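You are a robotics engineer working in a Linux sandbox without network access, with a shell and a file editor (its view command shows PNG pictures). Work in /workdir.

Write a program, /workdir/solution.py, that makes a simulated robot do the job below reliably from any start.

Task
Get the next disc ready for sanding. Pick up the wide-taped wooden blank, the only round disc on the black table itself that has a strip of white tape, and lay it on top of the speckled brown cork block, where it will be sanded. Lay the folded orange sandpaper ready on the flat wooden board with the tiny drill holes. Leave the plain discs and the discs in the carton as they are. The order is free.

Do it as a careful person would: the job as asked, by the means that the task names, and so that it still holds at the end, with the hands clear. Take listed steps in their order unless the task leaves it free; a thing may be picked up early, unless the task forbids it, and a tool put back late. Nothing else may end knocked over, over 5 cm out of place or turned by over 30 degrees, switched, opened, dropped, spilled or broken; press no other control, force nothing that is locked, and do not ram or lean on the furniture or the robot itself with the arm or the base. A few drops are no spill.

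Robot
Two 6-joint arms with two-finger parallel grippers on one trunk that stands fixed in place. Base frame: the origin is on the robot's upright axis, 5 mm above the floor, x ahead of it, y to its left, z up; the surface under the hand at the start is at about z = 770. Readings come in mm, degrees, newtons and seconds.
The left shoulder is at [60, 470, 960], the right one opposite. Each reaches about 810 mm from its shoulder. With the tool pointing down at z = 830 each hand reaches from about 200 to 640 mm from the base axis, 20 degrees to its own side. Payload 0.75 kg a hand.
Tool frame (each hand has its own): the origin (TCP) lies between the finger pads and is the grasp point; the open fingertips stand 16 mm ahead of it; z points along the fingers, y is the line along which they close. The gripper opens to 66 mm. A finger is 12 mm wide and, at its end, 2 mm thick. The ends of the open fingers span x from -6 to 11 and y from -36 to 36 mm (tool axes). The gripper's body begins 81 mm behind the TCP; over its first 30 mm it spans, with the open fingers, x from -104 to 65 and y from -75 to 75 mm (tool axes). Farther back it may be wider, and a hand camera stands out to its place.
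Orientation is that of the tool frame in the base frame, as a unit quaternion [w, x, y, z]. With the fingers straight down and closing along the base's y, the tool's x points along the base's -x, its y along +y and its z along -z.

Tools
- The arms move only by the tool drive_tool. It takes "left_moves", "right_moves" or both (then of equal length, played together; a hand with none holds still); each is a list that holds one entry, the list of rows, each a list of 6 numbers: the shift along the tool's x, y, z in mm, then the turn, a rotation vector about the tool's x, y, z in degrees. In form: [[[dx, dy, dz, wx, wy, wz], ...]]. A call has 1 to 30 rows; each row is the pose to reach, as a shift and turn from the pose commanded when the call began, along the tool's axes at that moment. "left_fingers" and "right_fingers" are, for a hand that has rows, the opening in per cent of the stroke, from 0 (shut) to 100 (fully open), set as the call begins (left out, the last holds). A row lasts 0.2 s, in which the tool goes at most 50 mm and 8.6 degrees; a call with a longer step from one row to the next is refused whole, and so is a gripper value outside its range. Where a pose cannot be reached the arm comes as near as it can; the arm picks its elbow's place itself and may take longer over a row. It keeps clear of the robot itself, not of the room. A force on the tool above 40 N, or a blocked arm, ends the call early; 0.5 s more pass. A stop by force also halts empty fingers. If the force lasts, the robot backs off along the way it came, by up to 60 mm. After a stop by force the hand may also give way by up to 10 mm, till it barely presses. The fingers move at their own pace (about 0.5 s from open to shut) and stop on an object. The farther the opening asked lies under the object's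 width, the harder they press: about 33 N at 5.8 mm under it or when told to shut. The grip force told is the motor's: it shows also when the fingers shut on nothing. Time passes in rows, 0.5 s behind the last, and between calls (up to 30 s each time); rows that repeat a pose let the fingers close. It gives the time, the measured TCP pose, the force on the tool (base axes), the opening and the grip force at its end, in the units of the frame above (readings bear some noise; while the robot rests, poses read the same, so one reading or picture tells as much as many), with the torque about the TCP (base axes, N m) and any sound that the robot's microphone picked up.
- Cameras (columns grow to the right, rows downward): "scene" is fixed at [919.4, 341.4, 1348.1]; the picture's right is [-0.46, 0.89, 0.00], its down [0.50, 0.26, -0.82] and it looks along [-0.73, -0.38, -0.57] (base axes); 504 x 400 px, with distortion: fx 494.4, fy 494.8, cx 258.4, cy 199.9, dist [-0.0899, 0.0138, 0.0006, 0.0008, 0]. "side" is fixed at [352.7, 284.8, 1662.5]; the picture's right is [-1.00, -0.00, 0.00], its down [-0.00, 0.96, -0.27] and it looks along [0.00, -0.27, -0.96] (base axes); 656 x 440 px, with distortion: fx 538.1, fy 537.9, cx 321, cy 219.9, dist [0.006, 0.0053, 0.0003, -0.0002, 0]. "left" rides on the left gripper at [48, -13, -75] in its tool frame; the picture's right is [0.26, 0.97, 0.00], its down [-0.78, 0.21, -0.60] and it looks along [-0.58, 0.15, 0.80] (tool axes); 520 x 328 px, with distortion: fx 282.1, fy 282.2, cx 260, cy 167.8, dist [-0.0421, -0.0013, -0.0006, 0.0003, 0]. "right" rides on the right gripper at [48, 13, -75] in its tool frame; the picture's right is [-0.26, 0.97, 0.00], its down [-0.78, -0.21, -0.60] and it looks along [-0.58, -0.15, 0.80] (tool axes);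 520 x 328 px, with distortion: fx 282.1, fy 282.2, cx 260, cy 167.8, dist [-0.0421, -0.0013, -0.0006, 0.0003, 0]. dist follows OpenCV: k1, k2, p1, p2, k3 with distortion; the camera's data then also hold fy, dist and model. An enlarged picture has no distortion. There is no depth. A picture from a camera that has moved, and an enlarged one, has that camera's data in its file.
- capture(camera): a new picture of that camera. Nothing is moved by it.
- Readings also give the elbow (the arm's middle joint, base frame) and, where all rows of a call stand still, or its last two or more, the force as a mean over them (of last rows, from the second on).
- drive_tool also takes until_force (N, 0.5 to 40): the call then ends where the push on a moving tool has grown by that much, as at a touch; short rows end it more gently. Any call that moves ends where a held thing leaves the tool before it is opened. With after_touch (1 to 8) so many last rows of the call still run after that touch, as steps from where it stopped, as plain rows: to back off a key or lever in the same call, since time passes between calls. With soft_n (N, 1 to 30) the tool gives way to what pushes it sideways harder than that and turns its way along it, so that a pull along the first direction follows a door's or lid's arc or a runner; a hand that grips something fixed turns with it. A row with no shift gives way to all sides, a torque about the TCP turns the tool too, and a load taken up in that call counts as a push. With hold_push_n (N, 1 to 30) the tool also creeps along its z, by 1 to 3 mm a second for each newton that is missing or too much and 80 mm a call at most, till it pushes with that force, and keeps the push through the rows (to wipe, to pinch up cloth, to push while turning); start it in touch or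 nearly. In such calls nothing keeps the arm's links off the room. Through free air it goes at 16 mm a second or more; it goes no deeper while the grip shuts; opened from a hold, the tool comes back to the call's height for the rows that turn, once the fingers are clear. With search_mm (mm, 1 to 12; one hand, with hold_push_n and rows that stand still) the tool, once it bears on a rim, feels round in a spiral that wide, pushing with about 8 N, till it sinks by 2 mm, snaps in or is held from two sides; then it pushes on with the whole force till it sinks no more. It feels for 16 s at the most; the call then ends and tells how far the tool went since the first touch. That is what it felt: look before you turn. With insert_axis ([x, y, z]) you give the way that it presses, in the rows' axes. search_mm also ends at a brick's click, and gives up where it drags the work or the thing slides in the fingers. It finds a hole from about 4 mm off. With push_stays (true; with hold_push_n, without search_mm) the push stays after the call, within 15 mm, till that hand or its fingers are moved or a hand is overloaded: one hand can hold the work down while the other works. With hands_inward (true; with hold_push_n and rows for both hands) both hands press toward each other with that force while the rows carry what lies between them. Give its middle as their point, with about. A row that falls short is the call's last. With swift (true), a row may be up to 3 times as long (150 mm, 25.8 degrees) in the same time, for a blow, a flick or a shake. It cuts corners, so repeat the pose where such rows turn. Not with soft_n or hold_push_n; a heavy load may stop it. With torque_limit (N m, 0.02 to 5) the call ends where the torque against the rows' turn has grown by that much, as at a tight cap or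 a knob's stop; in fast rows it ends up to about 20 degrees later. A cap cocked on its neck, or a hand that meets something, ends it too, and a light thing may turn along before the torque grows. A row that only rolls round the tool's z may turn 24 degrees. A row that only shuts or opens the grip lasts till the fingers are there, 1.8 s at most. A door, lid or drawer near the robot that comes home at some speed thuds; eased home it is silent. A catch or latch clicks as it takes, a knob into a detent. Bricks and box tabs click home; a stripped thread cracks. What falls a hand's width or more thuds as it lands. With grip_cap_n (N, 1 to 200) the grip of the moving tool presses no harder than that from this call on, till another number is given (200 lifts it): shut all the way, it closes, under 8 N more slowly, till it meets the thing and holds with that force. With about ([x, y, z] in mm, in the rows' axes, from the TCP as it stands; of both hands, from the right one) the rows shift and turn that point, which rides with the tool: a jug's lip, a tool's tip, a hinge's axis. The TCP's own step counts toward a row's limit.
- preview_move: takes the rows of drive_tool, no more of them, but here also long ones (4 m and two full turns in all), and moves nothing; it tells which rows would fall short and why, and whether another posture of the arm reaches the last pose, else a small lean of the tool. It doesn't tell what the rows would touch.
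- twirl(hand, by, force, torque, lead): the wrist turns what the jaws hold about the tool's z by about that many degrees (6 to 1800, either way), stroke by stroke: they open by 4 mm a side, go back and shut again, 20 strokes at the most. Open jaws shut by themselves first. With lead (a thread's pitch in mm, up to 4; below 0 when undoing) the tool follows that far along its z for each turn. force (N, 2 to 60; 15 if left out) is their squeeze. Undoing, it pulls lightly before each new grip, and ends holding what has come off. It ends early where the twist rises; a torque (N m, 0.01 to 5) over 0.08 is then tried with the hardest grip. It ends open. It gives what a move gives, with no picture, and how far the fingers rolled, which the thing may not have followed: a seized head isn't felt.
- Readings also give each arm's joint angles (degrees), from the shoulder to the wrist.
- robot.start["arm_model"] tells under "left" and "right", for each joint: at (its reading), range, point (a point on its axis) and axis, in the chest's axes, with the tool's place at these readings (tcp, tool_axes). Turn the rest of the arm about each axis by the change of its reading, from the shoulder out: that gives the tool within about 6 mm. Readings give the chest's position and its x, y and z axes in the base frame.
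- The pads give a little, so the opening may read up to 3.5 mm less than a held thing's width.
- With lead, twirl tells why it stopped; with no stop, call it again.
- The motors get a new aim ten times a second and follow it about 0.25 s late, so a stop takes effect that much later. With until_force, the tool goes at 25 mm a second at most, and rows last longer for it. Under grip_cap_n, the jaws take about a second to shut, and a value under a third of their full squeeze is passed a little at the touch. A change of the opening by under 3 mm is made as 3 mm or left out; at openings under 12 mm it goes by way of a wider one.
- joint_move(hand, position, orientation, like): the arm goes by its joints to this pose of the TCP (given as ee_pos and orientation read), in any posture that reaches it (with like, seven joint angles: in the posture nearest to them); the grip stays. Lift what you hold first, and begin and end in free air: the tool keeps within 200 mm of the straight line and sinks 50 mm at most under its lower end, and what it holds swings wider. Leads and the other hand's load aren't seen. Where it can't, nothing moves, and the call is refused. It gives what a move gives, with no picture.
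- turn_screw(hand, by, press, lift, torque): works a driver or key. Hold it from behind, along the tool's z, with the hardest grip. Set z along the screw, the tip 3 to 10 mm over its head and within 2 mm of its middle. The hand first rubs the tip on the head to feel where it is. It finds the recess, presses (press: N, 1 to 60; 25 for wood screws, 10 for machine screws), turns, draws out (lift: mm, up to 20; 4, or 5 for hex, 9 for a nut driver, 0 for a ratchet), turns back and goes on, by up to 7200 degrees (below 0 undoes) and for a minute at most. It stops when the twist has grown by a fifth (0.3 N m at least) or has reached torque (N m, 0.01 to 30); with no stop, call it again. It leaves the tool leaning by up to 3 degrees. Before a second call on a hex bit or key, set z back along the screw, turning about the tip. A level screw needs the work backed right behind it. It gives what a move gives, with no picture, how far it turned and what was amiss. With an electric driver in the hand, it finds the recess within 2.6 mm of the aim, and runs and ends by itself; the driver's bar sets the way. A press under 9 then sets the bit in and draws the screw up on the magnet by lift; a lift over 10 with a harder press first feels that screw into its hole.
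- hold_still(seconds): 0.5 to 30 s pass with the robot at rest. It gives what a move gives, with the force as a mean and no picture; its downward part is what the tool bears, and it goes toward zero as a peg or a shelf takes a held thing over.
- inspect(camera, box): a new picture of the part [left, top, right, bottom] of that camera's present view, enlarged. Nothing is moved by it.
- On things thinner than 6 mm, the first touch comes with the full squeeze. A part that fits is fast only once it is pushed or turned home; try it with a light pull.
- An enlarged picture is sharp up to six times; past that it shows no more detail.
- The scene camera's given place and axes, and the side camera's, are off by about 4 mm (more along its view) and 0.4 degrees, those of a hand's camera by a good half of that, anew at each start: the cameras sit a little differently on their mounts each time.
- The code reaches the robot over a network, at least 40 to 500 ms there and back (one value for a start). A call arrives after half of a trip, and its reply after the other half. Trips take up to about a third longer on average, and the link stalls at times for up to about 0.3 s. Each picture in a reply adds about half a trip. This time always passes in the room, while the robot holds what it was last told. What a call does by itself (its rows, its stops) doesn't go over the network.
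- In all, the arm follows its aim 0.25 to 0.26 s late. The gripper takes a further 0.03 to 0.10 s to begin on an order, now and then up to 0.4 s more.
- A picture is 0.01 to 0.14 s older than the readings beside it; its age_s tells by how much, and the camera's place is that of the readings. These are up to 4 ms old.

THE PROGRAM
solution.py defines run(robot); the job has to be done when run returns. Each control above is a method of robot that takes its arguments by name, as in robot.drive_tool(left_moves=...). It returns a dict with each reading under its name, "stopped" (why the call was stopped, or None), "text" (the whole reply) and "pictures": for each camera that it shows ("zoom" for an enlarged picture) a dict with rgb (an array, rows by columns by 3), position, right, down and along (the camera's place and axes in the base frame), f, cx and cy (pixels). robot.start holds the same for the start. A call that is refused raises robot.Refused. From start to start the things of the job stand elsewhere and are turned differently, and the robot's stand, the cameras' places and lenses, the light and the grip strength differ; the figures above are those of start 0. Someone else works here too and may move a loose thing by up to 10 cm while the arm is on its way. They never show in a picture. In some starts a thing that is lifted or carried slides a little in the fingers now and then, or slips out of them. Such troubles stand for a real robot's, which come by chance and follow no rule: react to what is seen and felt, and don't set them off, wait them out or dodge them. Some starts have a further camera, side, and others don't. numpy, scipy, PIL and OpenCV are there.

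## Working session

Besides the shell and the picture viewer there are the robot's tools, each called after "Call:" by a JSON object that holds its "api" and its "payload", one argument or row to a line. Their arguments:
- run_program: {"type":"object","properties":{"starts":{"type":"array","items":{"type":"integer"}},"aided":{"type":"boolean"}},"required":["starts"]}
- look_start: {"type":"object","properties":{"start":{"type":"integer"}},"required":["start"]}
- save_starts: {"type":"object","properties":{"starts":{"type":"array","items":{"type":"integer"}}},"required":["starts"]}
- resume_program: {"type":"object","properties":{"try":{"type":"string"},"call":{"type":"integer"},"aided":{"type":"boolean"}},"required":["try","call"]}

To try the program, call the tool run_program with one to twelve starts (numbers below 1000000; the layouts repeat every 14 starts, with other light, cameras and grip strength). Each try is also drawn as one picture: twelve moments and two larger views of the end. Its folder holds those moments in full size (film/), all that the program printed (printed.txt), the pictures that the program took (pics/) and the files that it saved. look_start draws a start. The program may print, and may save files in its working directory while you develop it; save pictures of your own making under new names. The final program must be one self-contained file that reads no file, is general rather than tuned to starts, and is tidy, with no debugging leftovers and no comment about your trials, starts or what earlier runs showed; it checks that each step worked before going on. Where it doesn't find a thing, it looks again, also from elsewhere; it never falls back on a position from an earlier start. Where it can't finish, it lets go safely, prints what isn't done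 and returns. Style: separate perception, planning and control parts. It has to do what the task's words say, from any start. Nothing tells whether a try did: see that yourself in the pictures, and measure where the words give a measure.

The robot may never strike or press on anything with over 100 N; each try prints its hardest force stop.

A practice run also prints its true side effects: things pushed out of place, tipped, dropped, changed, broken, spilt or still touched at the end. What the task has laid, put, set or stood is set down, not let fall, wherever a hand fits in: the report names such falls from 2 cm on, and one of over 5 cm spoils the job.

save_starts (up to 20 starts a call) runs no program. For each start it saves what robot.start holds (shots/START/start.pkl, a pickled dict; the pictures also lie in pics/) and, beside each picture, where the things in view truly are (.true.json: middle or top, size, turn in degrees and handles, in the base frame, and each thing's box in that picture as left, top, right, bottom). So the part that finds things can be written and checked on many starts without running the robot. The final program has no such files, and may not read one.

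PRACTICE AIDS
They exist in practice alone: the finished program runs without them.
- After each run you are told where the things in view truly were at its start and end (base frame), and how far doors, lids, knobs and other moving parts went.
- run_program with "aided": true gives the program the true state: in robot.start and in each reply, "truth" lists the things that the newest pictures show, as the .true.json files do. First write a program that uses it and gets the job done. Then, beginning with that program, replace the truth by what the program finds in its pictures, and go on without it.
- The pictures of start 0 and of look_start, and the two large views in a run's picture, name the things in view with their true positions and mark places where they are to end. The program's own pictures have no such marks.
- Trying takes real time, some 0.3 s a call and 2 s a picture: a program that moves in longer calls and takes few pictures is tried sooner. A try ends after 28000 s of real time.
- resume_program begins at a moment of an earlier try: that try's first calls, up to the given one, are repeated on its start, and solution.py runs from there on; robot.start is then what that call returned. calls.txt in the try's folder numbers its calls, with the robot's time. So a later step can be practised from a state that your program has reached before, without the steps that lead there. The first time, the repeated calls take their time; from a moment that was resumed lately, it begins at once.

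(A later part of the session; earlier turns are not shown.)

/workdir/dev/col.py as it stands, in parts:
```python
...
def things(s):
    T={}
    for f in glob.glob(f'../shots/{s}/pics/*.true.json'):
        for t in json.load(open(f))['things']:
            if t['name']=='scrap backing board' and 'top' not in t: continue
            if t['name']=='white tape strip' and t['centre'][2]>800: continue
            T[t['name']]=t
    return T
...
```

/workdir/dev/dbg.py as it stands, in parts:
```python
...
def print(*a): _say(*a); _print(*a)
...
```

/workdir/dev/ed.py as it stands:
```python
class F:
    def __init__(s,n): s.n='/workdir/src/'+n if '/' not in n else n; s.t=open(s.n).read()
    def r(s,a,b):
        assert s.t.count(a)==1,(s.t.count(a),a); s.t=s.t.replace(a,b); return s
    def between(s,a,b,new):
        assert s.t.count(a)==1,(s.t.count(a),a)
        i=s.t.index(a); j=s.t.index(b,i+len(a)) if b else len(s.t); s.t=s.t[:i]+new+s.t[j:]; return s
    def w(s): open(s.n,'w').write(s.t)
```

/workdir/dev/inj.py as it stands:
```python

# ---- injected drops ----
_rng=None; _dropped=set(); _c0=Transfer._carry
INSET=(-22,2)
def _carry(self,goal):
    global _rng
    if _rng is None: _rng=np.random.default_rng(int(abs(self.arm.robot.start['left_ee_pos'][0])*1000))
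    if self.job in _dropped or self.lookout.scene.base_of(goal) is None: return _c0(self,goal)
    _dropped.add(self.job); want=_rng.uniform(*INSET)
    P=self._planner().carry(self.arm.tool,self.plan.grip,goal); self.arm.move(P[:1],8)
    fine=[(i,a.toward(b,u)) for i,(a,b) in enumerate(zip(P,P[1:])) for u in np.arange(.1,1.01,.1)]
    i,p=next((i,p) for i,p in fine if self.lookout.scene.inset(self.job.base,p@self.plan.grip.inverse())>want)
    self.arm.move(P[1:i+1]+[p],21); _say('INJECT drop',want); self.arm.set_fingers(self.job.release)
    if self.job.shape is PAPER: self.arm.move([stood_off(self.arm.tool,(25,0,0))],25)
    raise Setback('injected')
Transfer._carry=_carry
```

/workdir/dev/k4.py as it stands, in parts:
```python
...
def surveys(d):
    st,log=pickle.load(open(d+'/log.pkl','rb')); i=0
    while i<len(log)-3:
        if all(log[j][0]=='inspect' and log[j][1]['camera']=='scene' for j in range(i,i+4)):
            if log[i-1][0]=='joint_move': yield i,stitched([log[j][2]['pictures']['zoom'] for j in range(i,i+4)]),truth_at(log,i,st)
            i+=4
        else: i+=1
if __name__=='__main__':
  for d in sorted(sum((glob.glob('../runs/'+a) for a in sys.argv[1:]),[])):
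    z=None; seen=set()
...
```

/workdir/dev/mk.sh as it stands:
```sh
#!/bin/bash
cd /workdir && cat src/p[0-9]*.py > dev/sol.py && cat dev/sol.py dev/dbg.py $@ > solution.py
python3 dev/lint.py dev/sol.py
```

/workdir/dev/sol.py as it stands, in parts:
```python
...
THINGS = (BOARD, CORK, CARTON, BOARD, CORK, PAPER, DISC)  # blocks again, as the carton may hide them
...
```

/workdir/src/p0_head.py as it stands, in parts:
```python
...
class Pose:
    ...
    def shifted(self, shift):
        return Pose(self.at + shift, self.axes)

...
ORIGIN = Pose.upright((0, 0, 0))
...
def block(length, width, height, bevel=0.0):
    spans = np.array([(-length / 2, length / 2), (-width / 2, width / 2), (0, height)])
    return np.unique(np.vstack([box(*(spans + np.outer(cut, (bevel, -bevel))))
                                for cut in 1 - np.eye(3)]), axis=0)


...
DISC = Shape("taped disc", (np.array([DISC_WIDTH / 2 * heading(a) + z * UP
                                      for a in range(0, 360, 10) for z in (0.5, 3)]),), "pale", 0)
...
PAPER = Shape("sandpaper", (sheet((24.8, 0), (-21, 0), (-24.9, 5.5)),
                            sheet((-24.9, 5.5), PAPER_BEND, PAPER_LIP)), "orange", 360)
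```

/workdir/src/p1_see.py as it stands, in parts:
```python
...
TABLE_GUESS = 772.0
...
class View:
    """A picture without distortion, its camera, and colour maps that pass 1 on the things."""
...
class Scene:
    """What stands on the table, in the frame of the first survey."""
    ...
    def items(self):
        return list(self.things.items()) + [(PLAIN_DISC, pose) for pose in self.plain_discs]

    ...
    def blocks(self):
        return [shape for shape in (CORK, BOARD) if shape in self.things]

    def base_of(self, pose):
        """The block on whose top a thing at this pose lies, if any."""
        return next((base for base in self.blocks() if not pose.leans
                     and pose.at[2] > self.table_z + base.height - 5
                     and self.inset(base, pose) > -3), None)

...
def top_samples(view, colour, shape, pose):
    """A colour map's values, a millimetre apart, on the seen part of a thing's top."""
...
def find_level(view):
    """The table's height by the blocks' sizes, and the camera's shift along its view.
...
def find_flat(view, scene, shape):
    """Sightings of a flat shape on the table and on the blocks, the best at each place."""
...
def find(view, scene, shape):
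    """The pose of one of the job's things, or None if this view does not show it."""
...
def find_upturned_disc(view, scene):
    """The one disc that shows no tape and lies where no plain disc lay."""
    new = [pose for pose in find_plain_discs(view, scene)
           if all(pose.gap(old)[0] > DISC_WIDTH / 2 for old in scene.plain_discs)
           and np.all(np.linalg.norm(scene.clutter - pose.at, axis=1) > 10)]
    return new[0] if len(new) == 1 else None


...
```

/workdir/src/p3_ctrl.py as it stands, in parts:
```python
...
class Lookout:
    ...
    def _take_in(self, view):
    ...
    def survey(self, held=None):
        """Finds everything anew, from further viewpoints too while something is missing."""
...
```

Call:
{"api": "run_program", "payload": {
  "starts": [22,23,20],
  "aided": true
}}

```text
start 22: the program ran to its end; ended at 93 s after 59 calls; force stops 0; side effects: none; picture: runs/018_start22/film.png
truly, at the start (base frame, mm): wide-taped wooden blank middle [408.0, 78.0, 780.0], turned -84.0 degrees; sanding block middle [297.0, 160.0, 793.0], turned -111.0 degrees; folded sandpaper middle [576.0, 10.0, 788.0], its own corners [[538.0, 25.0, 778.0], [540.0, 17.0, 809.0], [601.0, 37.0, 809.0], [598.0, 45.0, 778.0]], 53% lying open; scrap backing board top [444.0, -36.0, 796.0], turned 6.0 degrees; wooden key fob middle [500.0, -197.0, 843.0], turned -67.0 degrees; white tape strip middle [529.0, -170.0, 859.0], turned -16.0 degrees; scrap backing board middle [444.0, -36.0, 787.0], turned 6.0 degrees; wooden blank middle [515.0, -142.0, 823.0], turned 103.0 degrees; narrow-taped wooden blank middle [534.0, -178.0, 855.0], turned -81.0 degrees; wooden blank middle [526.0, -140.0, 832.0], turned 15.0 degrees; wooden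 blank middle [491.0, -149.0, 798.0], turned 89.0 degrees; shrink-wrapped fob pack middle [494.0, -198.0, 810.0], turned -81.0 degrees; wooden blank middle [541.0, -188.0, 849.0], turned -43.0 degrees; wooden blank middle [549.0, -181.0, 850.0], turned -11.0 degrees; wooden blank middle [537.0, -150.0, 821.0], turned 10.0 degrees; wooden blank middle [562.0, -181.0, 849.0], turned 54.0 degrees
truly, at the end (base frame, mm): wide-taped wooden blank middle [297.0, 159.0, 810.0], turned -85.0 degrees; sanding block middle [298.0, 158.0, 793.0], turned -111.0 degrees; folded sandpaper middle [445.0, -39.0, 806.0], its own corners [[415.0, -11.0, 796.0], [414.0, -19.0, 827.0], [478.0, -23.0, 827.0], [479.0, -15.0, 796.0]], 53% lying open; scrap backing board top [444.0, -36.0, 796.0], turned 6.0 degrees; cordless drill middle [355.0, 525.0, 817.0], turned -84.0 degrees; drill speed slider middle [458.0, 540.0, 816.0], slid to 0.0 (shut 0.0, open 10.0); drill trigger middle [381.0, 557.0, 815.0], slid to -0.0 (shut 0.0, open 8.0); drill torque collar middle [429.0, 579.0, 815.0], turned to 288.0 degrees (shut 0.0, open 288.0); chuck sleeve middle [431.0, 610.0, 816.0], turned to 0.0 degrees (shut 0.0, open 180.0); small tape roll middle [498.0, 460.0, 787.0], turned -84.0 degrees; patterned exercise book cover middle [400.0, 583.0, 789.0], turned to -0.0 degrees (shut 0.0, open 175.0); patterned exercise book middle [400.0, 582.0, 787.0], turned -81.0 degrees; white paper sheet middle [563.0, 553.0, 814.0], its own corners [[480.0, 541.0, 813.0], [522.0, 479.0, 813.0], [646.0, 564.0, 813.0], [604.0, 626.0, 813.0]], 100% lying open; stapled order booklet middle [410.0, 556.0, 779.0], turned -77.0 degrees; paper receipt middle [479.0, 597.0, 790.0], its own corners [[451.0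, 636.0, 790.0], [460.0, 552.0, 790.0], [506.0, 557.0, 790.0], [497.0, 641.0, 790.0]], 100% lying open; drill battery middle [259.0, 545.0, 814.0], turned -84.0 degrees
truly, parts that move: drill direction switch slides from -3 (shut) to 3 (open) mm: 3 at the start, 3 to 3 on the way, 3 at the end; drill speed slider slides from 0 (shut) to 10 (open) mm: 0 at the start, 0 to 0 on the way, 0 at the end; drill trigger slides from 0 (shut) to 8 (open) mm: -0 at the start, -0 to -0 on the way, -0 at the end; drill torque collar turns from 0 (shut) to 288 (open) degrees: 288 at the start, 288 to 288 on the way, 288 at the end; chuck sleeve turns from 0 (shut) to 180 (open) degrees: 0 at the start, 0 to 0 on the way, 0 at the end; patterned exercise book cover turns from 0 (shut) to 175 (open) degrees: -0 at the start, -0 to -0 on the way, -0 at the end
BLIND taped disc
Done: the taped disc lies on the cork block and the sandpaper on the drilled board.

start 23: the program ran to its end; ended at 147 s after 101 calls; force stops 0; side effects: none; picture: runs/018_start23/film.png
truly, at the start (base frame, mm): wide-taped wooden blank middle [352.0, 44.0, 768.0], turned -90.0 degrees; sanding block middle [300.0, 253.0, 781.0], turned 86.0 degrees; folded sandpaper middle [513.0, -42.0, 777.0], its own corners [[476.0, -23.0, 767.0], [477.0, -31.0, 798.0], [540.0, -18.0, 798.0], [538.0, -9.0, 767.0]], 53% lying open; scrap backing board top [274.0, -87.0, 784.0], turned -147.0 degrees; sanded wooden disc middle [491.0, 212.0, 775.0], turned -90.0 degrees; sanded wooden disc middle [485.0, 198.0, 768.0], turned -90.0 degrees; scrap backing board middle [274.0, -87.0, 775.0], turned -147.0 degrees; sanded wooden disc middle [491.0, 181.0, 771.0], turned -90.0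 degrees; sanded wooden disc middle [507.0, 204.0, 778.0], turned -89.0 degrees; sanded wooden disc middle [499.0, 230.0, 771.0], turned -90.0 degrees; sanded wooden disc middle [511.0, 159.0, 773.0], turned -90.0 degrees; white tape strip middle [349.0, 46.0, 770.0], turned -86.0 degrees; sanded wooden disc middle [538.0, 224.0, 768.0], turned -90.0 degrees; sanded wooden disc middle [548.0, 190.0, 774.0], turned -90.0 degrees; sanded wooden disc middle [549.0, 217.0, 771.0], turned -90.0 degrees; white tape strip middle [447.0, -216.0, 847.0], turned -22.0 degrees
truly, at the end (base frame, mm): wide-taped wooden blank middle [299.0, 254.0, 798.0], turned -93.0 degrees; sanding block middle [300.0, 253.0, 781.0], turned 86.0 degrees; folded sandpaper middle [275.0, -85.0, 795.0], its own corners [[253.0, -50.0, 785.0], [251.0, -58.0, 816.0], [311.0, -79.0, 816.0], [314.0, -71.0, 785.0]], 53% lying open; scrap backing board top [274.0, -87.0, 784.0], turned -147.0 degrees; drill battery middle [253.0, 524.0, 802.0], turned -90.0 degrees; cordless drill middle [346.0, 494.0, 806.0], turned -90.0 degrees; drill trigger middle [376.0, 522.0, 803.0], slid to -0.0 (shut 0.0, open 8.0); drill direction switch middle [389.0, 501.0, 807.0], slid to 3.0 (shut -3.0, open 3.0); black cash book cover middle [322.0, 550.0, 774.0], turned to -0.0 degrees (shut 0.0, open 175.0); black cash book middle [322.0, 549.0, 771.0], turned -89.0 degrees; drill torque collar middle [425.0, 540.0, 804.0], turned to 288.0 degrees (shut 0.0, open 288.0); drill speed slider middle [450.0, 498.0, 804.0], slid to 0.0 (shut 0.0, open 10.0); patterned exercise book cover middle [397.0, 547.0, 778.0], turned to -0.0 degrees (shut 0.0, open 175.0); patterned exercise book middle [397.0, 545.0, 776.0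], turned -87.0 degrees; chuck sleeve middle [431.0, 570.0, 804.0], turned to 0.0 degrees (shut 0.0, open 180.0); stapled order booklet middle [404.0, 518.0, 767.0], turned -83.0 degrees
truly, parts that move: drill trigger slides from 0 (shut) to 8 (open) mm: -0 at the start, -0 to -0 on the way, -0 at the end; drill direction switch slides from -3 (shut) to 3 (open) mm: 3 at the start, 3 to 3 on the way, 3 at the end; black cash book cover turns from 0 (shut) to 175 (open) degrees: -0 at the start, -0 to -0 on the way, -0 at the end; drill torque collar turns from 0 (shut) to 288 (open) degrees: 288 at the start, 288 to 288 on the way, 288 at the end; drill speed slider slides from 0 (shut) to 10 (open) mm: 0 at the start, 0 to 0 on the way, 0 at the end; patterned exercise book cover turns from 0 (shut) to 175 (open) degrees: -0 at the start, -0 to -0 on the way, -0 at the end; chuck sleeve turns from 0 (shut) to 180 (open) degrees: 0 at the start, 0 to 0 on the way, 0 at the end
BLIND drilled board
Not done: the sandpaper is not seen to lie well on the drilled board.

start 20: the program ran to its end; ended at 272 s after 178 calls; force stops 0; side effects: none; picture: runs/018_start20/film.png
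truly, at the start (base frame, mm): wide-taped wooden blank middle [437.0, -64.0, 783.0], turned -85.0 degrees; sanding block middle [452.0, 195.0, 797.0], turned -29.0 degrees; folded sandpaper middle [604.0, -136.0, 792.0], its own corners [[565.0, -121.0, 782.0], [568.0, -129.0, 813.0], [629.0, -110.0, 813.0], [627.0, -102.0, 782.0]], 53% lying open; scrap backing board top [353.0, -110.0, 800.0], turned -76.0 degrees; scrap backing board middle [353.0, -110.0, 791.0], turned -76.0 degrees; white tape strip middle [552.0, -315.0, 863.0], turned -17.0 degrees; wooden blank middle [550.0, -285.0, 836.0], turned 14.0 degrees; wooden key fob middle [523.0, -342.0, 847.0], turned -68.0 degrees; white tape strip middle [434.0, -62.0, 785.0], turned -81.0 degrees; narrow-taped wooden blank middle [556.0, -323.0, 859.0], turned -83.0 degrees; wooden blank middle [564.0, -333.0, 853.0], turned -45.0 degrees; wooden blank middle [572.0, -326.0, 854.0], turned -12.0 degrees; shrink-wrapped fob pack middle [517.0, -342.0, 814.0], turned -83.0 degrees; wooden blank middle [600.0, -296.0, 857.0], turned 125.0 degrees; wooden blank middle [583.0, -312.0, 842.0], turned -26.0 degrees; wooden blank middle [585.0, -327.0, 853.0], turned 53.0 degrees
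truly, at the end (base frame, mm): wide-taped wooden blank middle [455.0, 192.0, 813.0], turned -83.0 degrees; sanding block middle [453.0, 197.0, 797.0], turned -29.0 degrees; folded sandpaper middle [358.0, -114.0, 810.0], its own corners [[328.0, -85.0, 800.0], [327.0, -93.0, 831.0], [391.0, -99.0, 831.0], [392.0, -91.0, 800.0]], 52% lying open; scrap backing board top [353.0, -110.0, 800.0], turned -76.0 degrees; drill battery middle [300.0, 407.0, 818.0], turned -85.0 degrees; black cash book cover middle [367.0, 439.0, 789.0], turned to -0.0 degrees (shut 0.0, open 175.0); black cash book middle [367.0, 438.0, 786.0], turned -85.0 degrees; drill trigger middle [423.0, 415.0, 819.0], slid to -0.0 (shut 0.0, open 8.0); cordless drill middle [396.0, 384.0, 821.0], turned -85.0 degrees; drill direction switch middle [438.0, 395.0, 822.0], slid to 3.0 (shut -3.0, open 3.0); drill torque collar middle [471.0, 437.0, 819.0], turned to 288.0 degrees (shut 0.0, open 288.0); chuck sleeve middle [474.0, 467.0, 819.0], turned to 0.0 degrees (shut 0.0, open 180.0); patterned exercise book cover middle [442.0, 441.0, 793.0], turned to -0.0 degrees (shut 0.0, open 175.0); patterned exercise book middle [443.0, 440.0, 791.0], turned -82.0 degrees; stapled order booklet middle [452.0, 413.0, 783.0], turned -79.0 degrees; drill speed slider middle [499.0, 397.0, 819.0], slid to 0.0 (shut 0.0, open 10.0)
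truly, parts that move: black cash book cover turns from 0 (shut) to 175 (open) degrees: -0 at the start, -0 to -0 on the way, -0 at the end; drill trigger slides from 0 (shut) to 8 (open) mm: -0 at the start, -0 to -0 on the way, -0 at the end; drill direction switch slides from -3 (shut) to 3 (open) mm: 3 at the start, 3 to 3 on the way, 3 at the end; drill torque collar turns from 0 (shut) to 288 (open) degrees: 288 at the start, 288 to 288 on the way, 288 at the end; chuck sleeve turns from 0 (shut) to 180 (open) degrees: 0 at the start, 0 to 0 on the way, 0 at the end; patterned exercise book cover turns from 0 (shut) to 175 (open) degrees: -0 at the start, -0 to -0 on the way, -0 at the end; drill speed slider slides from 0 (shut) to 10 (open) mm: 0 at the start, 0 to 0 on the way, 0 at the end
BLIND cork block
Setback: things are not as surveyed at the taped disc.
Setback: things are not as surveyed at the taped disc.
Setback: things are not as surveyed at the taped disc.
Done: the taped disc lies on the cork block and the sandpaper on the drilled board.
```

```bash
cd /workdir && grep -v " move \|set_fingers\|orient.*True\|watch (False" runs/018_start23/trace.txt | sed 's/ z 7.*shift \[[^]]*\]//; s/carto[^;]*;//; s/plain.*//' | cut -c1-200 | head -24; echo; grep -v " move \|set_fingers\|watch (False" runs/018_start20/trace.txt | sed 's/ z 7.*shift \[[^]]*\]//; s/carto[^;]*;//; s/plain.*//'| cut -c1-200 | sed -n 7,34p
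```

```text
BLIND drilled board
#12 survey cork  [308.3 244.6 771.9] 87;  sandp [519.4 -44.3 771.9] 13; taped [360.5  37.7 771.9] 0; drill [284.7 -86.8 771.9] 32; 
#12 plan sandpaper left cost 3.3 az -90 dip 35 q [  33.   42.   79. -108.  -37.   -7.] goal [284.7 -86.8 790.4] -18 (0.7s)
#25 orient drilled board False tool-read [ 6.8 -7.6  1.5] rot [-0.7  4.   3.5] (0.2s)
#31 survey cork  [308.3 244.6 771.9] 87;  sandp [519.4 -44.3 771.9] 13; taped [360.5  37.7 771.9] 0; drill [284.7 -86.8 771.9] 32; 
#34 orient drilled board False tool-read [ 6.8 -7.6  1.5] rot [-0.7  4.   3.5] (0.3s)
#51 survey  cork  [308.3 244.6 771.9] 87; taped [360.5  37.7 771.9] 0; sandp [288.1 -95.8 771.9] -19; drill [ 283.5 -100.   771.9] 35; 
#51 plan None (0.5s)
#51 plan taped disc left cost 0.2 az 135 dip 90 q [55. 38. 69. -0. 72. 10.] goal [308.3 244.6 801.4] -3 (2.2s)
#81 survey  cork  [308.3 244.6 771.9] 87; taped [305.5 245.3 801.4] 0; sandp [288.3 -96.  771.9] -19; drill [ 283.9 -100.2  771.9] 35; 
#81 plan None (0.4s)
#91 survey  cork  [308.3 244.6 771.9] 87; taped [305.4 245.3 801.4] 0; sandp [288.3 -95.9 771.9] -19; drill [ 283.7 -100.3  771.9] 35; 
#91 plan None (0.4s)
#101 survey  cork  [308.3 244.6 771.9] 87; taped [305.4 245.3 801.4] 0; sandp [288.4 -95.8 771.9] -19; drill [ 283.9 -100.1  771.9] 35; 
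Not done: the sandpaper is not seen to lie well on the drilled board.

#36 survey  drill [ 357.4 -109.8  778.1] 104; sandp [ 362.2 -111.4  796.6] -5; taped [440.4 -64.  778.1] 0; cork  [470.4 187.3 778.1] 152; 
#36 plan taped disc right cost 9.6 az -165 dip 78 q [51. 35. 76. -8. 60. 39.] goal [300.   30.  778.1] 0 (2.2s)
#39 orient taped disc True tool-read [-0.1  7.9 -6.1] rot [ 0.3 -2.9  3.4] (0.3s)
#42 orient taped disc True tool-read [-0.8  7.6 -7.2] rot [ 0.2 -3.2  3.4] (0.3s)
#62 survey  drill [ 357.2 -109.9  778.1] 104; sandp [ 362.2 -111.3  796.6] -6; taped [297.7  32.  778.1] -0; cork  [476.5 184.3 778.1] 152; 
#62 plan taped disc left cost 0.2 az 30 dip 90 q [ 61.  34.  76.   0.  70. -89.] goal [476.5 184.3 807.6] 2 (2.3s)
#65 orient taped disc True tool-read [ 9.6 10.  -3.5] rot [0.1 3.3 0.9] (0.2s)
#68 orient taped disc True tool-read [11.2 10.4 -2.3] rot [0.4 4.1 1.2] (0.2s)
#74 orient cork block True tool-read [27.3 -1.3  9.4] rot [-0.7  7.   1.3] (0.2s)
#100 survey  drill [ 357.4 -109.8  778.1] 104; sandp [ 362.2 -111.3  796.6] -5; taped [419.2 344.1 778.1] -0; cork  [467.2 188.3 778.1] 153; 
#100 plan taped disc left cost 0.2 az -105 dip 90 q [ 20.  14. 109.   0.  57.  95.] goal [467.2 188.3 807.6] 3 (0.8s)
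#103 orient taped disc False tool-read [0. 0. 0.] rot [0. 0. 0.] (0.2s)
Setback: things are not as surveyed at the taped disc.
#126 survey  drill [ 357.3 -109.9  778.1] 104; sandp [ 362.2 -111.3  796.6] -5; taped [418.7 344.2 778.1] 0; cork  [467.5 188.3 778.1] 153; 
#126 plan taped disc left cost 0.3 az -60 dip 90 q [ 20.  15. 108.   0.  57. 140.] goal [467.5 188.3 807.6] -7 (0.7s)
#129 orient taped disc False tool-read [0. 0. 0.] rot [0. 0. 0.] (0.2s)
Setback: things are not as surveyed at the taped disc.
#152 survey  drill [ 357.4 -109.8  778.1] 104; sandp [ 362.1 -111.3  796.6] -5; taped [419.4 344.3 778.1] 0; cork  [467.2 188.  778.1] 153; 
#152 plan taped disc left cost 0.6 az 135 dip 78 q [ 22.  22.  97.  -5.  72. -21.] goal [467.2 188.  807.6] 13 (0.9s)
#155 orient taped disc False tool-read [0. 0. 0.] rot [0. 0. 0.] (0.2s)
Setback: things are not as surveyed at the taped disc.
#178 survey  drill [ 357.2 -109.8  778.1] 103; sandp [ 362.2 -111.3  796.6] -6; cork  [467.2 188.5 778.1] 153; taped [471.4 183.4 807.6] 0; 
Done: the taped disc lies on the cork block and the sandpaper on the drilled board.
```

```bash
cd /workdir/dev; cat > k13.py <<'E'
from k4 import *
A={'table':[],'cork':[],'lean':[],'false':[],'plain':[]}
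for d in sorted(sum((glob.glob('../runs/'+a) for a in sys.argv[1:]),[])):
    S=list(surveys(d)); z=None
    for i,pic,T in (S[0],S[-1]):
        v=View(pic,z or TABLE_GUESS)
        if z is None: z,sh=find_level(v)
        v.pose=v.pose.shifted(sh); sc=Scene(z)
        for s in THINGS[:-1]:
            if s not in sc.things and (p:=find(v,sc,s)): sc.things[s]=p
        for f in find_flat(v,sc,DISC):
            warm, seen = top_samples(v, "warm", DISC, f.pose); light = top_samples(v, "light", DISC, f.pose)[0]; warm, light = warm[seen], light[seen]
            if not seen.any(): continue
            tp=np.mean((warm < 0.55 * np.percentile(warm, 80)) & (light > 0.9 * np.median(light)))
            true=np.linalg.norm(f.pose.at-T['wide-taped wooden blank']['centre'])<30
            k=('lean' if f.pose.leans else 'cork' if sc.base_of(f.pose) else 'table') if true else 'false' if tp>.1 else 'plain'
            A[k].append((round(f.near,2),round(f.shown,2),round(tp,2),d[8:].replace('start',''),'L'*bool(f.pose.leans)+'B'*bool(sc.base_of(f.pose))))
for k,l in A.items(): print(k,len(l),*[' '.join(map(str,x))+';' for x in sorted(set(l),reverse=k=='false')[:8]],'tape range',min([x[2] for x in l]+[9]),max([x[2] for x in l]+[0]))
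E
(python3 k13.py '01[128]*' > o1.txt &  python3 k13.py '01[3456]*' >o2.txt; wait; cat o1.txt o2.txt)
```

```text
table 16 1.0 0.81 0.4 011_4 ; 1.0 1.0 0.37 011_2 ; 1.0 1.0 0.37 012_10 ; 1.0 1.0 0.37 012_12 ; 1.0 1.0 0.38 012_11 ; 1.0 1.0 0.38 012_13 ; 1.0 1.0 0.38 018_22 ; 1.0 1.0 0.38 018_23 ; tape range 0.37 0.4
cork 16 0.8 1.0 0.4 012_8 B; 0.87 1.0 0.38 012_10 B; 0.88 1.0 0.41 012_7 B; 0.92 1.0 0.37 011_0 B; 0.94 1.0 0.4 011_4 B; 0.94 1.0 0.41 011_1 B; 0.98 1.0 0.35 018_23 B; 0.98 1.0 0.37 012_13 B; tape range 0.35 0.41
lean 0 tape range 9 0
false 3 0.63 0.7 0.77 011_1 ; 0.62 0.71 0.82 011_1 ; 0.59 1.0 0.18 011_3 B; tape range 0.18 0.82
plain 65 0.56 1.0 0.0 011_0 B; 0.56 1.0 0.0 011_2 ; 0.56 1.0 0.0 012_10 B; 0.56 1.0 0.0 012_12 B; 0.57 1.0 0.0 011_2 ; 0.57 1.0 0.0 012_8 ; 0.58 1.0 0.0 012_10 ; 0.58 1.0 0.0 012_8 ; tape range 0.0 0.0
table 23 0.95 0.95 0.41 016_28 ; 0.98 0.86 0.39 016_32 ; 0.98 0.93 0.4 014_18 ; 1.0 0.83 0.39 014_18 ; 1.0 0.83 0.39 015_18 ; 1.0 1.0 0.36 013_275047 ; 1.0 1.0 0.37 013_25042 ; 1.0 1.0 0.37 014_24 ; tape range 0.36 0.41
cork 19 0.71 1.0 0.39 016_32 B; 0.77 1.0 0.4 013_8 B; 0.87 1.0 0.39 016_34 B; 0.87 1.0 0.41 016_36 B; 0.92 1.0 0.38 013_15041 B; 0.93 1.0 0.39 016_37 B; 0.95 1.0 0.39 016_28 B; 0.96 1.0 0.37 013_165046 B; tape range 0.37 0.42
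lean 2 0.96 0.85 0.42 014_21 L; 1.0 0.8 0.4 014_24 L; tape range 0.4 0.42
false 0 tape range 9 0
plain 98 0.56 0.55 0.0 016_32 ; 0.56 1.0 0.0 014_16 ; 0.56 1.0 0.0 015_16 ; 0.57 1.0 0.0 013_8 ; 0.57 1.0 0.0 016_28 ; 0.57 1.0 0.01 016_28 ; 0.58 1.0 0.0 013_8 ; 0.58 1.0 0.0 015_24 B; tape range 0.0 0.03
```

```bash
cd /workdir && PYTHONPATH=dev python3 - <<'E'
from ed import F
f=F('p1_see.py')
f.r('''    return np.mean((warm < 0.55 * np.percentile(warm, 80)) & (light > 0.9 * np.median(light))) > 0.18''',
'''    white = (warm < 0.55 * np.percentile(warm, 80)) & (light > 0.9 * np.median(light))
    return 0.24 < white.mean() < 0.6''')
f.r('''        if seen.near > (0.35 if shape is PAPER else 0.55) and all(''','''        least = 0.35 if shape is PAPER else 0.55 if scene.base_of(seen.pose) else 0.78
        if seen.near > least and all(''')
f.r('''    rough = [seen for seen in rough if seen.pose.leans
             or all(scene.inset(base, seen.pose) < -15 for base in scene.blocks())]
''','''    rough = [seen for seen in rough if not scene.buries(seen.pose)]
''')
f.r('''    def inset(self, base, pose):''','''    def buries(self, pose):
        """Whether a flat thing at this pose would have to lie inside a block."""
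        return not (pose.leans or self.base_of(pose)) and any(
            self.inset(base, pose) > -15 for base in self.blocks())

    def inset(self, base, pose):''').w()
f=F('p3_ctrl.py')
f.between('    def _take_in(','    def survey(','''    def _take_in(self, view):
        scene = self.scene
        for shape in THINGS:
            if shape in (PAPER, DISC) and scene.buries(scene.things.get(shape, ORIGIN)):
                del scene.things[shape]
            if shape not in scene.things and (pose := find(view, scene, shape)):
                scene.things[shape] = pose
        if DISC not in scene.things and self.disc_handled:
            if pose := find_upturned_disc(view, scene):
                scene.things[DISC] = pose
        return all(shape in scene.things for shape in THINGS)

''').w()
E
sed -n '/def survey/,/def orient/p' src/p3_ctrl.py
```

```text
    def survey(self, held=None):
        """Finds everything anew, from further viewpoints too while something is missing."""
        scene, view = self.scene, self._scene_view()
        scene.things = {shape: pose for shape, pose in scene.things.items() if shape is held
                        or (held or shape is CARTON) and not has_left(view, scene, shape)}
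        if not self._take_in(view):
            for other in self._further_views(held):
                if self._take_in(aligned(other, scene.without(held))):
                    break
        if held is None:
            if DISC in scene.things:
                scene.plain_discs = [pose for pose in find_plain_discs(view, scene)
                                     if pose.gap(scene.things[DISC])[0] > DISC_WIDTH / 2]
            scene.clutter = find_clutter(view, scene)
        return scene

    def orient(self, arm, anchor, held=None):
```

```bash
cd /workdir && cat > dev/inj2.py <<'E'

INSET=(3,12)
_it=is_taped
def is_taped(v,p): return _it(v,p) and not any(j.shape is DISC for j in _dropped)
E
dev/mk.sh dev/inj.py dev/inj2.py
```

```text
(no output)
```

Call:
{"api": "run_program", "payload": {
  "starts": [17,25,29],
  "aided": true
}}

```text
start 17: the program ran to its end; ended at 133 s after 94 calls; force stops 0; side effects: none; picture: runs/019_start17/film.png
truly, at the start (base frame, mm): wide-taped wooden blank middle [424.0, -6.0, 782.0], turned -86.0 degrees; sanding block middle [339.0, 106.0, 795.0], turned 118.0 degrees; folded sandpaper middle [589.0, -82.0, 790.0], its own corners [[551.0, -65.0, 781.0], [553.0, -73.0, 812.0], [615.0, -56.0, 812.0], [613.0, -48.0, 781.0]], 53% lying open; scrap backing board top [375.0, -125.0, 798.0], turned 85.0 degrees; scrap backing board middle [375.0, -125.0, 789.0], turned 85.0 degrees; white tape strip middle [534.0, -260.0, 861.0], turned -18.0 degrees; wooden key fob middle [504.0, -285.0, 845.0], turned -69.0 degrees; narrow-taped wooden blank middle [538.0, -267.0, 858.0], turned -84.0 degrees; wooden blank middle [533.0, -229.0, 835.0], turned 13.0 degrees; shrink-wrapped fob pack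 middle [498.0, -286.0, 813.0], turned -84.0 degrees; wooden blank middle [545.0, -278.0, 852.0], turned -46.0 degrees; white tape strip middle [421.0, -4.0, 784.0], turned -82.0 degrees; wooden blank middle [554.0, -271.0, 852.0], turned -13.0 degrees; wooden blank middle [566.0, -272.0, 851.0], turned 52.0 degrees; wooden blank middle [565.0, -257.0, 840.0], turned -28.0 degrees; wooden blank middle [582.0, -241.0, 856.0], turned 124.0 degrees
truly, at the end (base frame, mm): wide-taped wooden blank middle [353.0, 86.0, 812.0], turned -84.0 degrees; sanding block middle [345.0, 105.0, 795.0], turned 118.0 degrees; folded sandpaper middle [373.0, -124.0, 808.0], its own corners [[335.0, -108.0, 799.0], [337.0, -116.0, 830.0], [399.0, -99.0, 830.0], [397.0, -91.0, 799.0]], 53% lying open; scrap backing board top [375.0, -125.0, 798.0], turned 85.0 degrees; drill battery middle [296.0, 467.0, 816.0], turned -86.0 degrees; cordless drill middle [392.0, 443.0, 820.0], turned -86.0 degrees; drill trigger middle [419.0, 473.0, 817.0], slid to -0.0 (shut 0.0, open 8.0); black cash book cover middle [363.0, 498.0, 788.0], turned to -0.0 degrees (shut 0.0, open 175.0); black cash book middle [364.0, 497.0, 785.0], turned -86.0 degrees; drill direction switch middle [434.0, 453.0, 820.0], slid to 3.0 (shut -3.0, open 3.0); drill torque collar middle [468.0, 494.0, 818.0], turned to 288.0 degrees (shut 0.0, open 288.0); patterned exercise book cover middle [439.0, 499.0, 792.0], turned to -0.0 degrees (shut 0.0, open 175.0); patterned exercise book middle [439.0, 497.0, 790.0], turned -83.0 degrees; stapled order booklet middle [448.0, 471.0, 781.0], turned -80.0 degrees; drill speed slider middle [495.0, 453.0, 818.0], slid to 0.0 (shut 0.0, open 10.0); wooden key fob middle [504.0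, -285.0, 845.0], turned -69.0 degrees
truly, parts that move: drill trigger slides from 0 (shut) to 8 (open) mm: -0 at the start, -0 to -0 on the way, -0 at the end; black cash book cover turns from 0 (shut) to 175 (open) degrees: -0 at the start, -0 to -0 on the way, -0 at the end; drill direction switch slides from -3 (shut) to 3 (open) mm: 3 at the start, 3 to 3 on the way, 3 at the end; drill torque collar turns from 0 (shut) to 288 (open) degrees: 288 at the start, 288 to 288 on the way, 288 at the end; patterned exercise book cover turns from 0 (shut) to 175 (open) degrees: -0 at the start, -0 to -0 on the way, -0 at the end; drill speed slider slides from 0 (shut) to 10 (open) mm: 0 at the start, 0 to 0 on the way, 0 at the end
Setback: injected.
Setback: injected.
Setback: a move ended early: stopped in row 5 (left hand): the held thing left the tool; the commanded pose is now the measured one.
Done: the taped disc lies on the cork block and the sandpaper on the drilled board.

start 25: the program ran to its end; ended at 163 s after 98 calls; force stops 0; side effects: none; picture: runs/019_start25/film.png
truly, at the start (base frame, mm): wide-taped wooden blank middle [380.0, 27.0, 774.0], turned -87.0 degrees; sanding block middle [323.0, 207.0, 787.0], turned 122.0 degrees; folded sandpaper middle [544.0, -52.0, 783.0], its own corners [[506.0, -34.0, 773.0], [508.0, -43.0, 804.0], [570.0, -26.0, 804.0], [568.0, -18.0, 773.0]], 53% lying open; scrap backing board top [362.0, -72.0, 790.0], turned -26.0 degrees; scrap backing board middle [362.0, -72.0, 781.0], turned -26.0 degrees; white tape strip middle [485.0, -229.0, 853.0], turned -20.0 degrees; wooden blank middle [484.0, -198.0, 827.0], turned 12.0 degrees; wooden blank middle [473.0, -199.0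, 818.0], turned 99.0 degrees; narrow-taped wooden blank middle [489.0, -236.0, 850.0], turned -85.0 degrees; wooden key fob middle [455.0, -254.0, 837.0], turned -70.0 degrees; white tape strip middle [377.0, 29.0, 776.0], turned -83.0 degrees; wooden blank middle [449.0, -205.0, 793.0], turned 85.0 degrees; wooden blank middle [496.0, -247.0, 844.0], turned -47.0 degrees; wooden blank middle [505.0, -241.0, 844.0], turned -15.0 degrees; wooden blank middle [534.0, -211.0, 848.0], turned 123.0 degrees; shrink-wrapped fob pack middle [449.0, -254.0, 805.0], turned -85.0 degrees
truly, at the end (base frame, mm): wide-taped wooden blank middle [330.0, 217.0, 804.0], turned -83.0 degrees; sanding block middle [335.0, 212.0, 787.0], turned 122.0 degrees; folded sandpaper middle [360.0, -75.0, 801.0], its own corners [[326.0, -51.0, 791.0], [327.0, -59.0, 822.0], [391.0, -56.0, 822.0], [390.0, -48.0, 791.0]], 51% lying open; scrap backing board top [362.0, -72.0, 790.0], turned -26.0 degrees; drill battery middle [261.0, 503.0, 808.0], turned -87.0 degrees; cordless drill middle [356.0, 477.0, 812.0], turned -87.0 degrees; drill trigger middle [384.0, 506.0, 809.0], slid to -0.0 (shut 0.0, open 8.0); drill direction switch middle [398.0, 485.0, 813.0], slid to 3.0 (shut -3.0, open 3.0); black cash book cover middle [329.0, 532.0, 780.0], turned to -0.0 degrees (shut 0.0, open 175.0); black cash book middle [329.0, 531.0, 777.0], turned -87.0 degrees; drill torque collar middle [433.0, 526.0, 810.0], turned to 288.0 degrees (shut 0.0, open 288.0); patterned exercise book cover middle [405.0, 532.0, 784.0], turned to -0.0 degrees (shut 0.0, open 175.0); patterned exercise book middle [405.0, 530.0, 782.0], turned -84.0 degrees; chuck sleeve middle [437.0, 556.0, 810.0], turned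 to 0.0 degrees (shut 0.0, open 180.0); drill chuck middle [438.0, 560.0, 810.0], turned to 0.0 degrees (shut 0.0, open 360.0); drill speed slider middle [460.0, 485.0, 810.0], slid to 0.0 (shut 0.0, open 10.0)
truly, parts that move: drill trigger slides from 0 (shut) to 8 (open) mm: -0 at the start, -0 to -0 on the way, -0 at the end; drill direction switch slides from -3 (shut) to 3 (open) mm: 3 at the start, 3 to 3 on the way, 3 at the end; black cash book cover turns from 0 (shut) to 175 (open) degrees: -0 at the start, -0 to -0 on the way, -0 at the end; drill torque collar turns from 0 (shut) to 288 (open) degrees: 288 at the start, 288 to 288 on the way, 288 at the end; patterned exercise book cover turns from 0 (shut) to 175 (open) degrees: -0 at the start, -0 to -0 on the way, -0 at the end; chuck sleeve turns from 0 (shut) to 180 (open) degrees: 0 at the start, 0 to 0 on the way, 0 at the end; drill speed slider slides from 0 (shut) to 10 (open) mm: 0 at the start, 0 to 0 on the way, 0 at the end; drill chuck turns from 0 (shut) to 360 (open) degrees: 0 at the start, 0 to 0 on the way, 0 at the end
Setback: injected.
Setback: injected.
Done: the taped disc lies on the cork block and the sandpaper on the drilled board.

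start 29: the program ran to its end; ended at 149 s after 96 calls; force stops 0; side effects: none; picture: runs/019_start29/film.png
truly, at the start (base frame, mm): wide-taped wooden blank middle [409.0, 27.0, 767.0], turned -96.0 degrees; sanding block middle [306.0, 34.0, 781.0], turned -25.0 degrees; folded sandpaper middle [559.0, -75.0, 776.0], its own corners [[524.0, -52.0, 766.0], [525.0, -61.0, 797.0], [589.0, -54.0, 797.0], [588.0, -45.0, 766.0]], 53% lying open; scrap backing board top [311.0, -84.0, 784.0], turned -9.0 degrees; white tape strip middle [475.0, -241.0, 847.0], turned -28.0 degrees; wooden key fob middle [441.0, -261.0, 830.0], turned -79.0 degrees; narrow-taped wooden blank middle [478.0, -249.0, 843.0], turned -93.0 degrees; wooden blank middle [479.0, -211.0, 820.0], turned 3.0 degrees; wooden blank middle [483.0, -261.0, 837.0], turned -56.0 degrees; wooden blank middle [467.0, -210.0, 811.0], turned 90.0 degrees; wooden blank middle [492.0, -256.0, 838.0], turned -23.0 degrees; scrap backing board middle [311.0, -84.0, 775.0], turned -9.0 degrees; shrink-wrapped fob pack middle [435.0, -261.0, 798.0], turned -93.0 degrees; wooden blank middle [505.0, -258.0, 837.0], turned 42.0 degrees; white tape strip middle [406.0, 30.0, 769.0], turned -92.0 degrees; wooden blank middle [526.0, -231.0, 841.0], turned 114.0 degrees
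truly, at the end (base frame, mm): wide-taped wooden blank middle [306.0, 38.0, 797.0], turned -103.0 degrees; sanding block middle [311.0, 42.0, 781.0], turned -25.0 degrees; folded sandpaper middle [310.0, -86.0, 794.0], its own corners [[288.0, -51.0, 784.0], [286.0, -59.0, 815.0], [346.0, -79.0, 815.0], [349.0, -71.0, 784.0]], 53% lying open; scrap backing board top [311.0, -84.0, 784.0], turned -9.0 degrees; drill battery middle [361.0, 515.0, 801.0], turned -96.0 degrees; cordless drill middle [451.0, 475.0, 805.0], turned -96.0 degrees; black cash book cover middle [433.0, 535.0, 773.0], turned to -0.0 degrees (shut 0.0, open 175.0); black cash book middle [433.0, 533.0, 770.0], turned -95.0 degrees; drill trigger middle [483.0, 501.0, 803.0], slid to -0.0 (shut 0.0, open 8.0); wooden key fob middle [441.0, -261.0, 830.0], turned -79.0 degrees; shrink-wrapped fob pack middle [435.0, -261.0, 798.0], turned -93.0 degrees; wooden blank middle [483.0, -261.0, 837.0], turned -56.0 degrees; narrow-taped wooden blank middle [478.0, -249.0, 843.0], turned -93.0 degrees; white tape strip middle [475.0, -241.0, 847.0], turned -28.0 degrees; drill torque collar middle [535.0, 513.0, 803.0], turned to 288.0 degrees (shut 0.0, open 288.0); patterned exercise book cover middle [507.0, 523.0, 777.0], turned to -0.0 degrees (shut 0.0, open 175.0)
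truly, parts that move: black cash book cover turns from 0 (shut) to 175 (open) degrees: -0 at the start, -0 to -0 on the way, -0 at the end; drill trigger slides from 0 (shut) to 8 (open) mm: -0 at the start, -0 to -0 on the way, -0 at the end; drill torque collar turns from 0 (shut) to 288 (open) degrees: 288 at the start, 288 to 288 on the way, 288 at the end; patterned exercise book cover turns from 0 (shut) to 175 (open) degrees: -0 at the start, -0 to -0 on the way, -0 at the end
Setback: injected.
Setback: injected.
Done: the taped disc lies on the cork block and the sandpaper on the drilled board.
```

```bash
cd /workdir && dev/mk.sh; python3 dev/lint.py dev/sol.py x; awk 'length>100{print FILENAME": "FNR": "$0}' src/*.py; sed -n '/^def attempt/,$p' src/p3_ctrl.py
```

```text
unused ['wrapped', 'run']
unused methods []
long [322, 570, 596, 672, 675, 891, 999, 1001, 1081, 1139, 1162, 1465, 1478, 1501, 1519]
src/p1_see.py: 173:     return view.pose.axes[:, :2] @ (np.array([columns.flat[best], rows.flat[best]]) * depth / view.focal)
src/p1_see.py: 421:         for radius, reach in ((70, 24), (90, 20), (130, 16), (180, 12), (260, 8), (300, 5), (300, 3)):
src/p1_see.py: 447:     """The pixels of its colour that a thing at this pose explains, less those that speak against."""
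src/p1_see.py: 523:         downhill = bearing(at - scene.things[prop](scene.things[prop].inverse()(at).clip(-core, core)))
src/p1_see.py: 526:             pose = Pose.upright(at, flat.pose.yaw + yaw).turned(tilt * heading(downhill + aside + 90), at)
src/p2_plan.py: 127:         back = np.array([-0.13, -0.5 - 4.06 * arm - 1.9 * hand, -0.8, -0.1, -0.18 - 1.5 * hand, -0.11])
src/p2_plan.py: 235: JOBS = (Job(PAPER, BOARD, tuple(paper_grips()), opening=30, release=24, held_width=(0.3, 6), press=0,
src/p2_plan.py: 237:         Job(DISC, CORK, tuple(disc_grips()), opening=STROKE, release=60, held_width=(42, 54), press=5,
src/p2_plan.py: 317:         return [Pose.upright(spots[i], yaw) for i in best if room[i] > 45 for yaw in range(0, 360, 20)]
src/p3_ctrl.py: 8: THINGS = (BOARD, CORK, CARTON, BOARD, CORK, PAPER, DISC)  # blocks again, as the carton may hide them
src/p3_ctrl.py: 31:         self.error = ORIGIN  # the shift and the turn from the tool's reading to its place in the scene
src/p3_ctrl.py: 334:         """Brings the thing over its goal, following the base if that is moved, and gives the goal."""
src/p3_ctrl.py: 347:             goal = found and planner.laying(arm.side, arm.angles, self.plan.grip, planner.on_base())[1]
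src/p3_ctrl.py: 370:         goal = planner.laying(self.arm.side, self.arm.angles, self.plan.grip, goals)[1] or self.start
src/p3_ctrl.py: 388:         for step in (self._let_go, self._withdraw, self.arm.rise, lambda: self.arm.set_fingers(STROKE)):
def attempt(*steps):
    """Takes the steps until one fails, or meets a picture that cannot be reckoned with."""
    try:
        for step in steps:
            step()
    except (Setback, ValueError, LookupError, cv2.error) as setback:
        print(f"Setback: {setback}.")
        return False
    return True


def run(robot):
    arms = {side: Arm(robot, side) for side in SIDES}
    kinematics = {side: arm.kinematics for side, arm in arms.items()}
    lookout = Lookout(robot, arms)
    failed = {job: [] for job in JOBS}
    idle_looks = 0
    for attempts_left in range(ATTEMPTS, -1, -1):
        attempt(*(arm.park for arm in arms.values()))
        attempt(lookout.survey)
        scene = lookout.scene
        waiting = [job for job in JOBS if not is_done(job, scene)]
        if not waiting or not attempts_left or idle_looks > 1:
            break
        plans = (Planner(job, scene, kinematics).plan(failed[job])
                 for job in sorted(waiting, key=lambda job: len(failed[job]) // 3)
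                 if job.shape in scene.things and job.base in scene.things)
        plan = next(filter(None, plans), None)
        if plan is None:
            idle_looks += 1
        elif not Transfer(plan, arms[plan.side], lookout).run():
            failed[plan.job].append(plan)
    for job in waiting:
        print(f"Not done: the {job.shape.name} is not seen to lie well on the {job.base.name}.")
    if not waiting:
        print("Done: the taped disc lies on the cork block and the sandpaper on the drilled board.")
```

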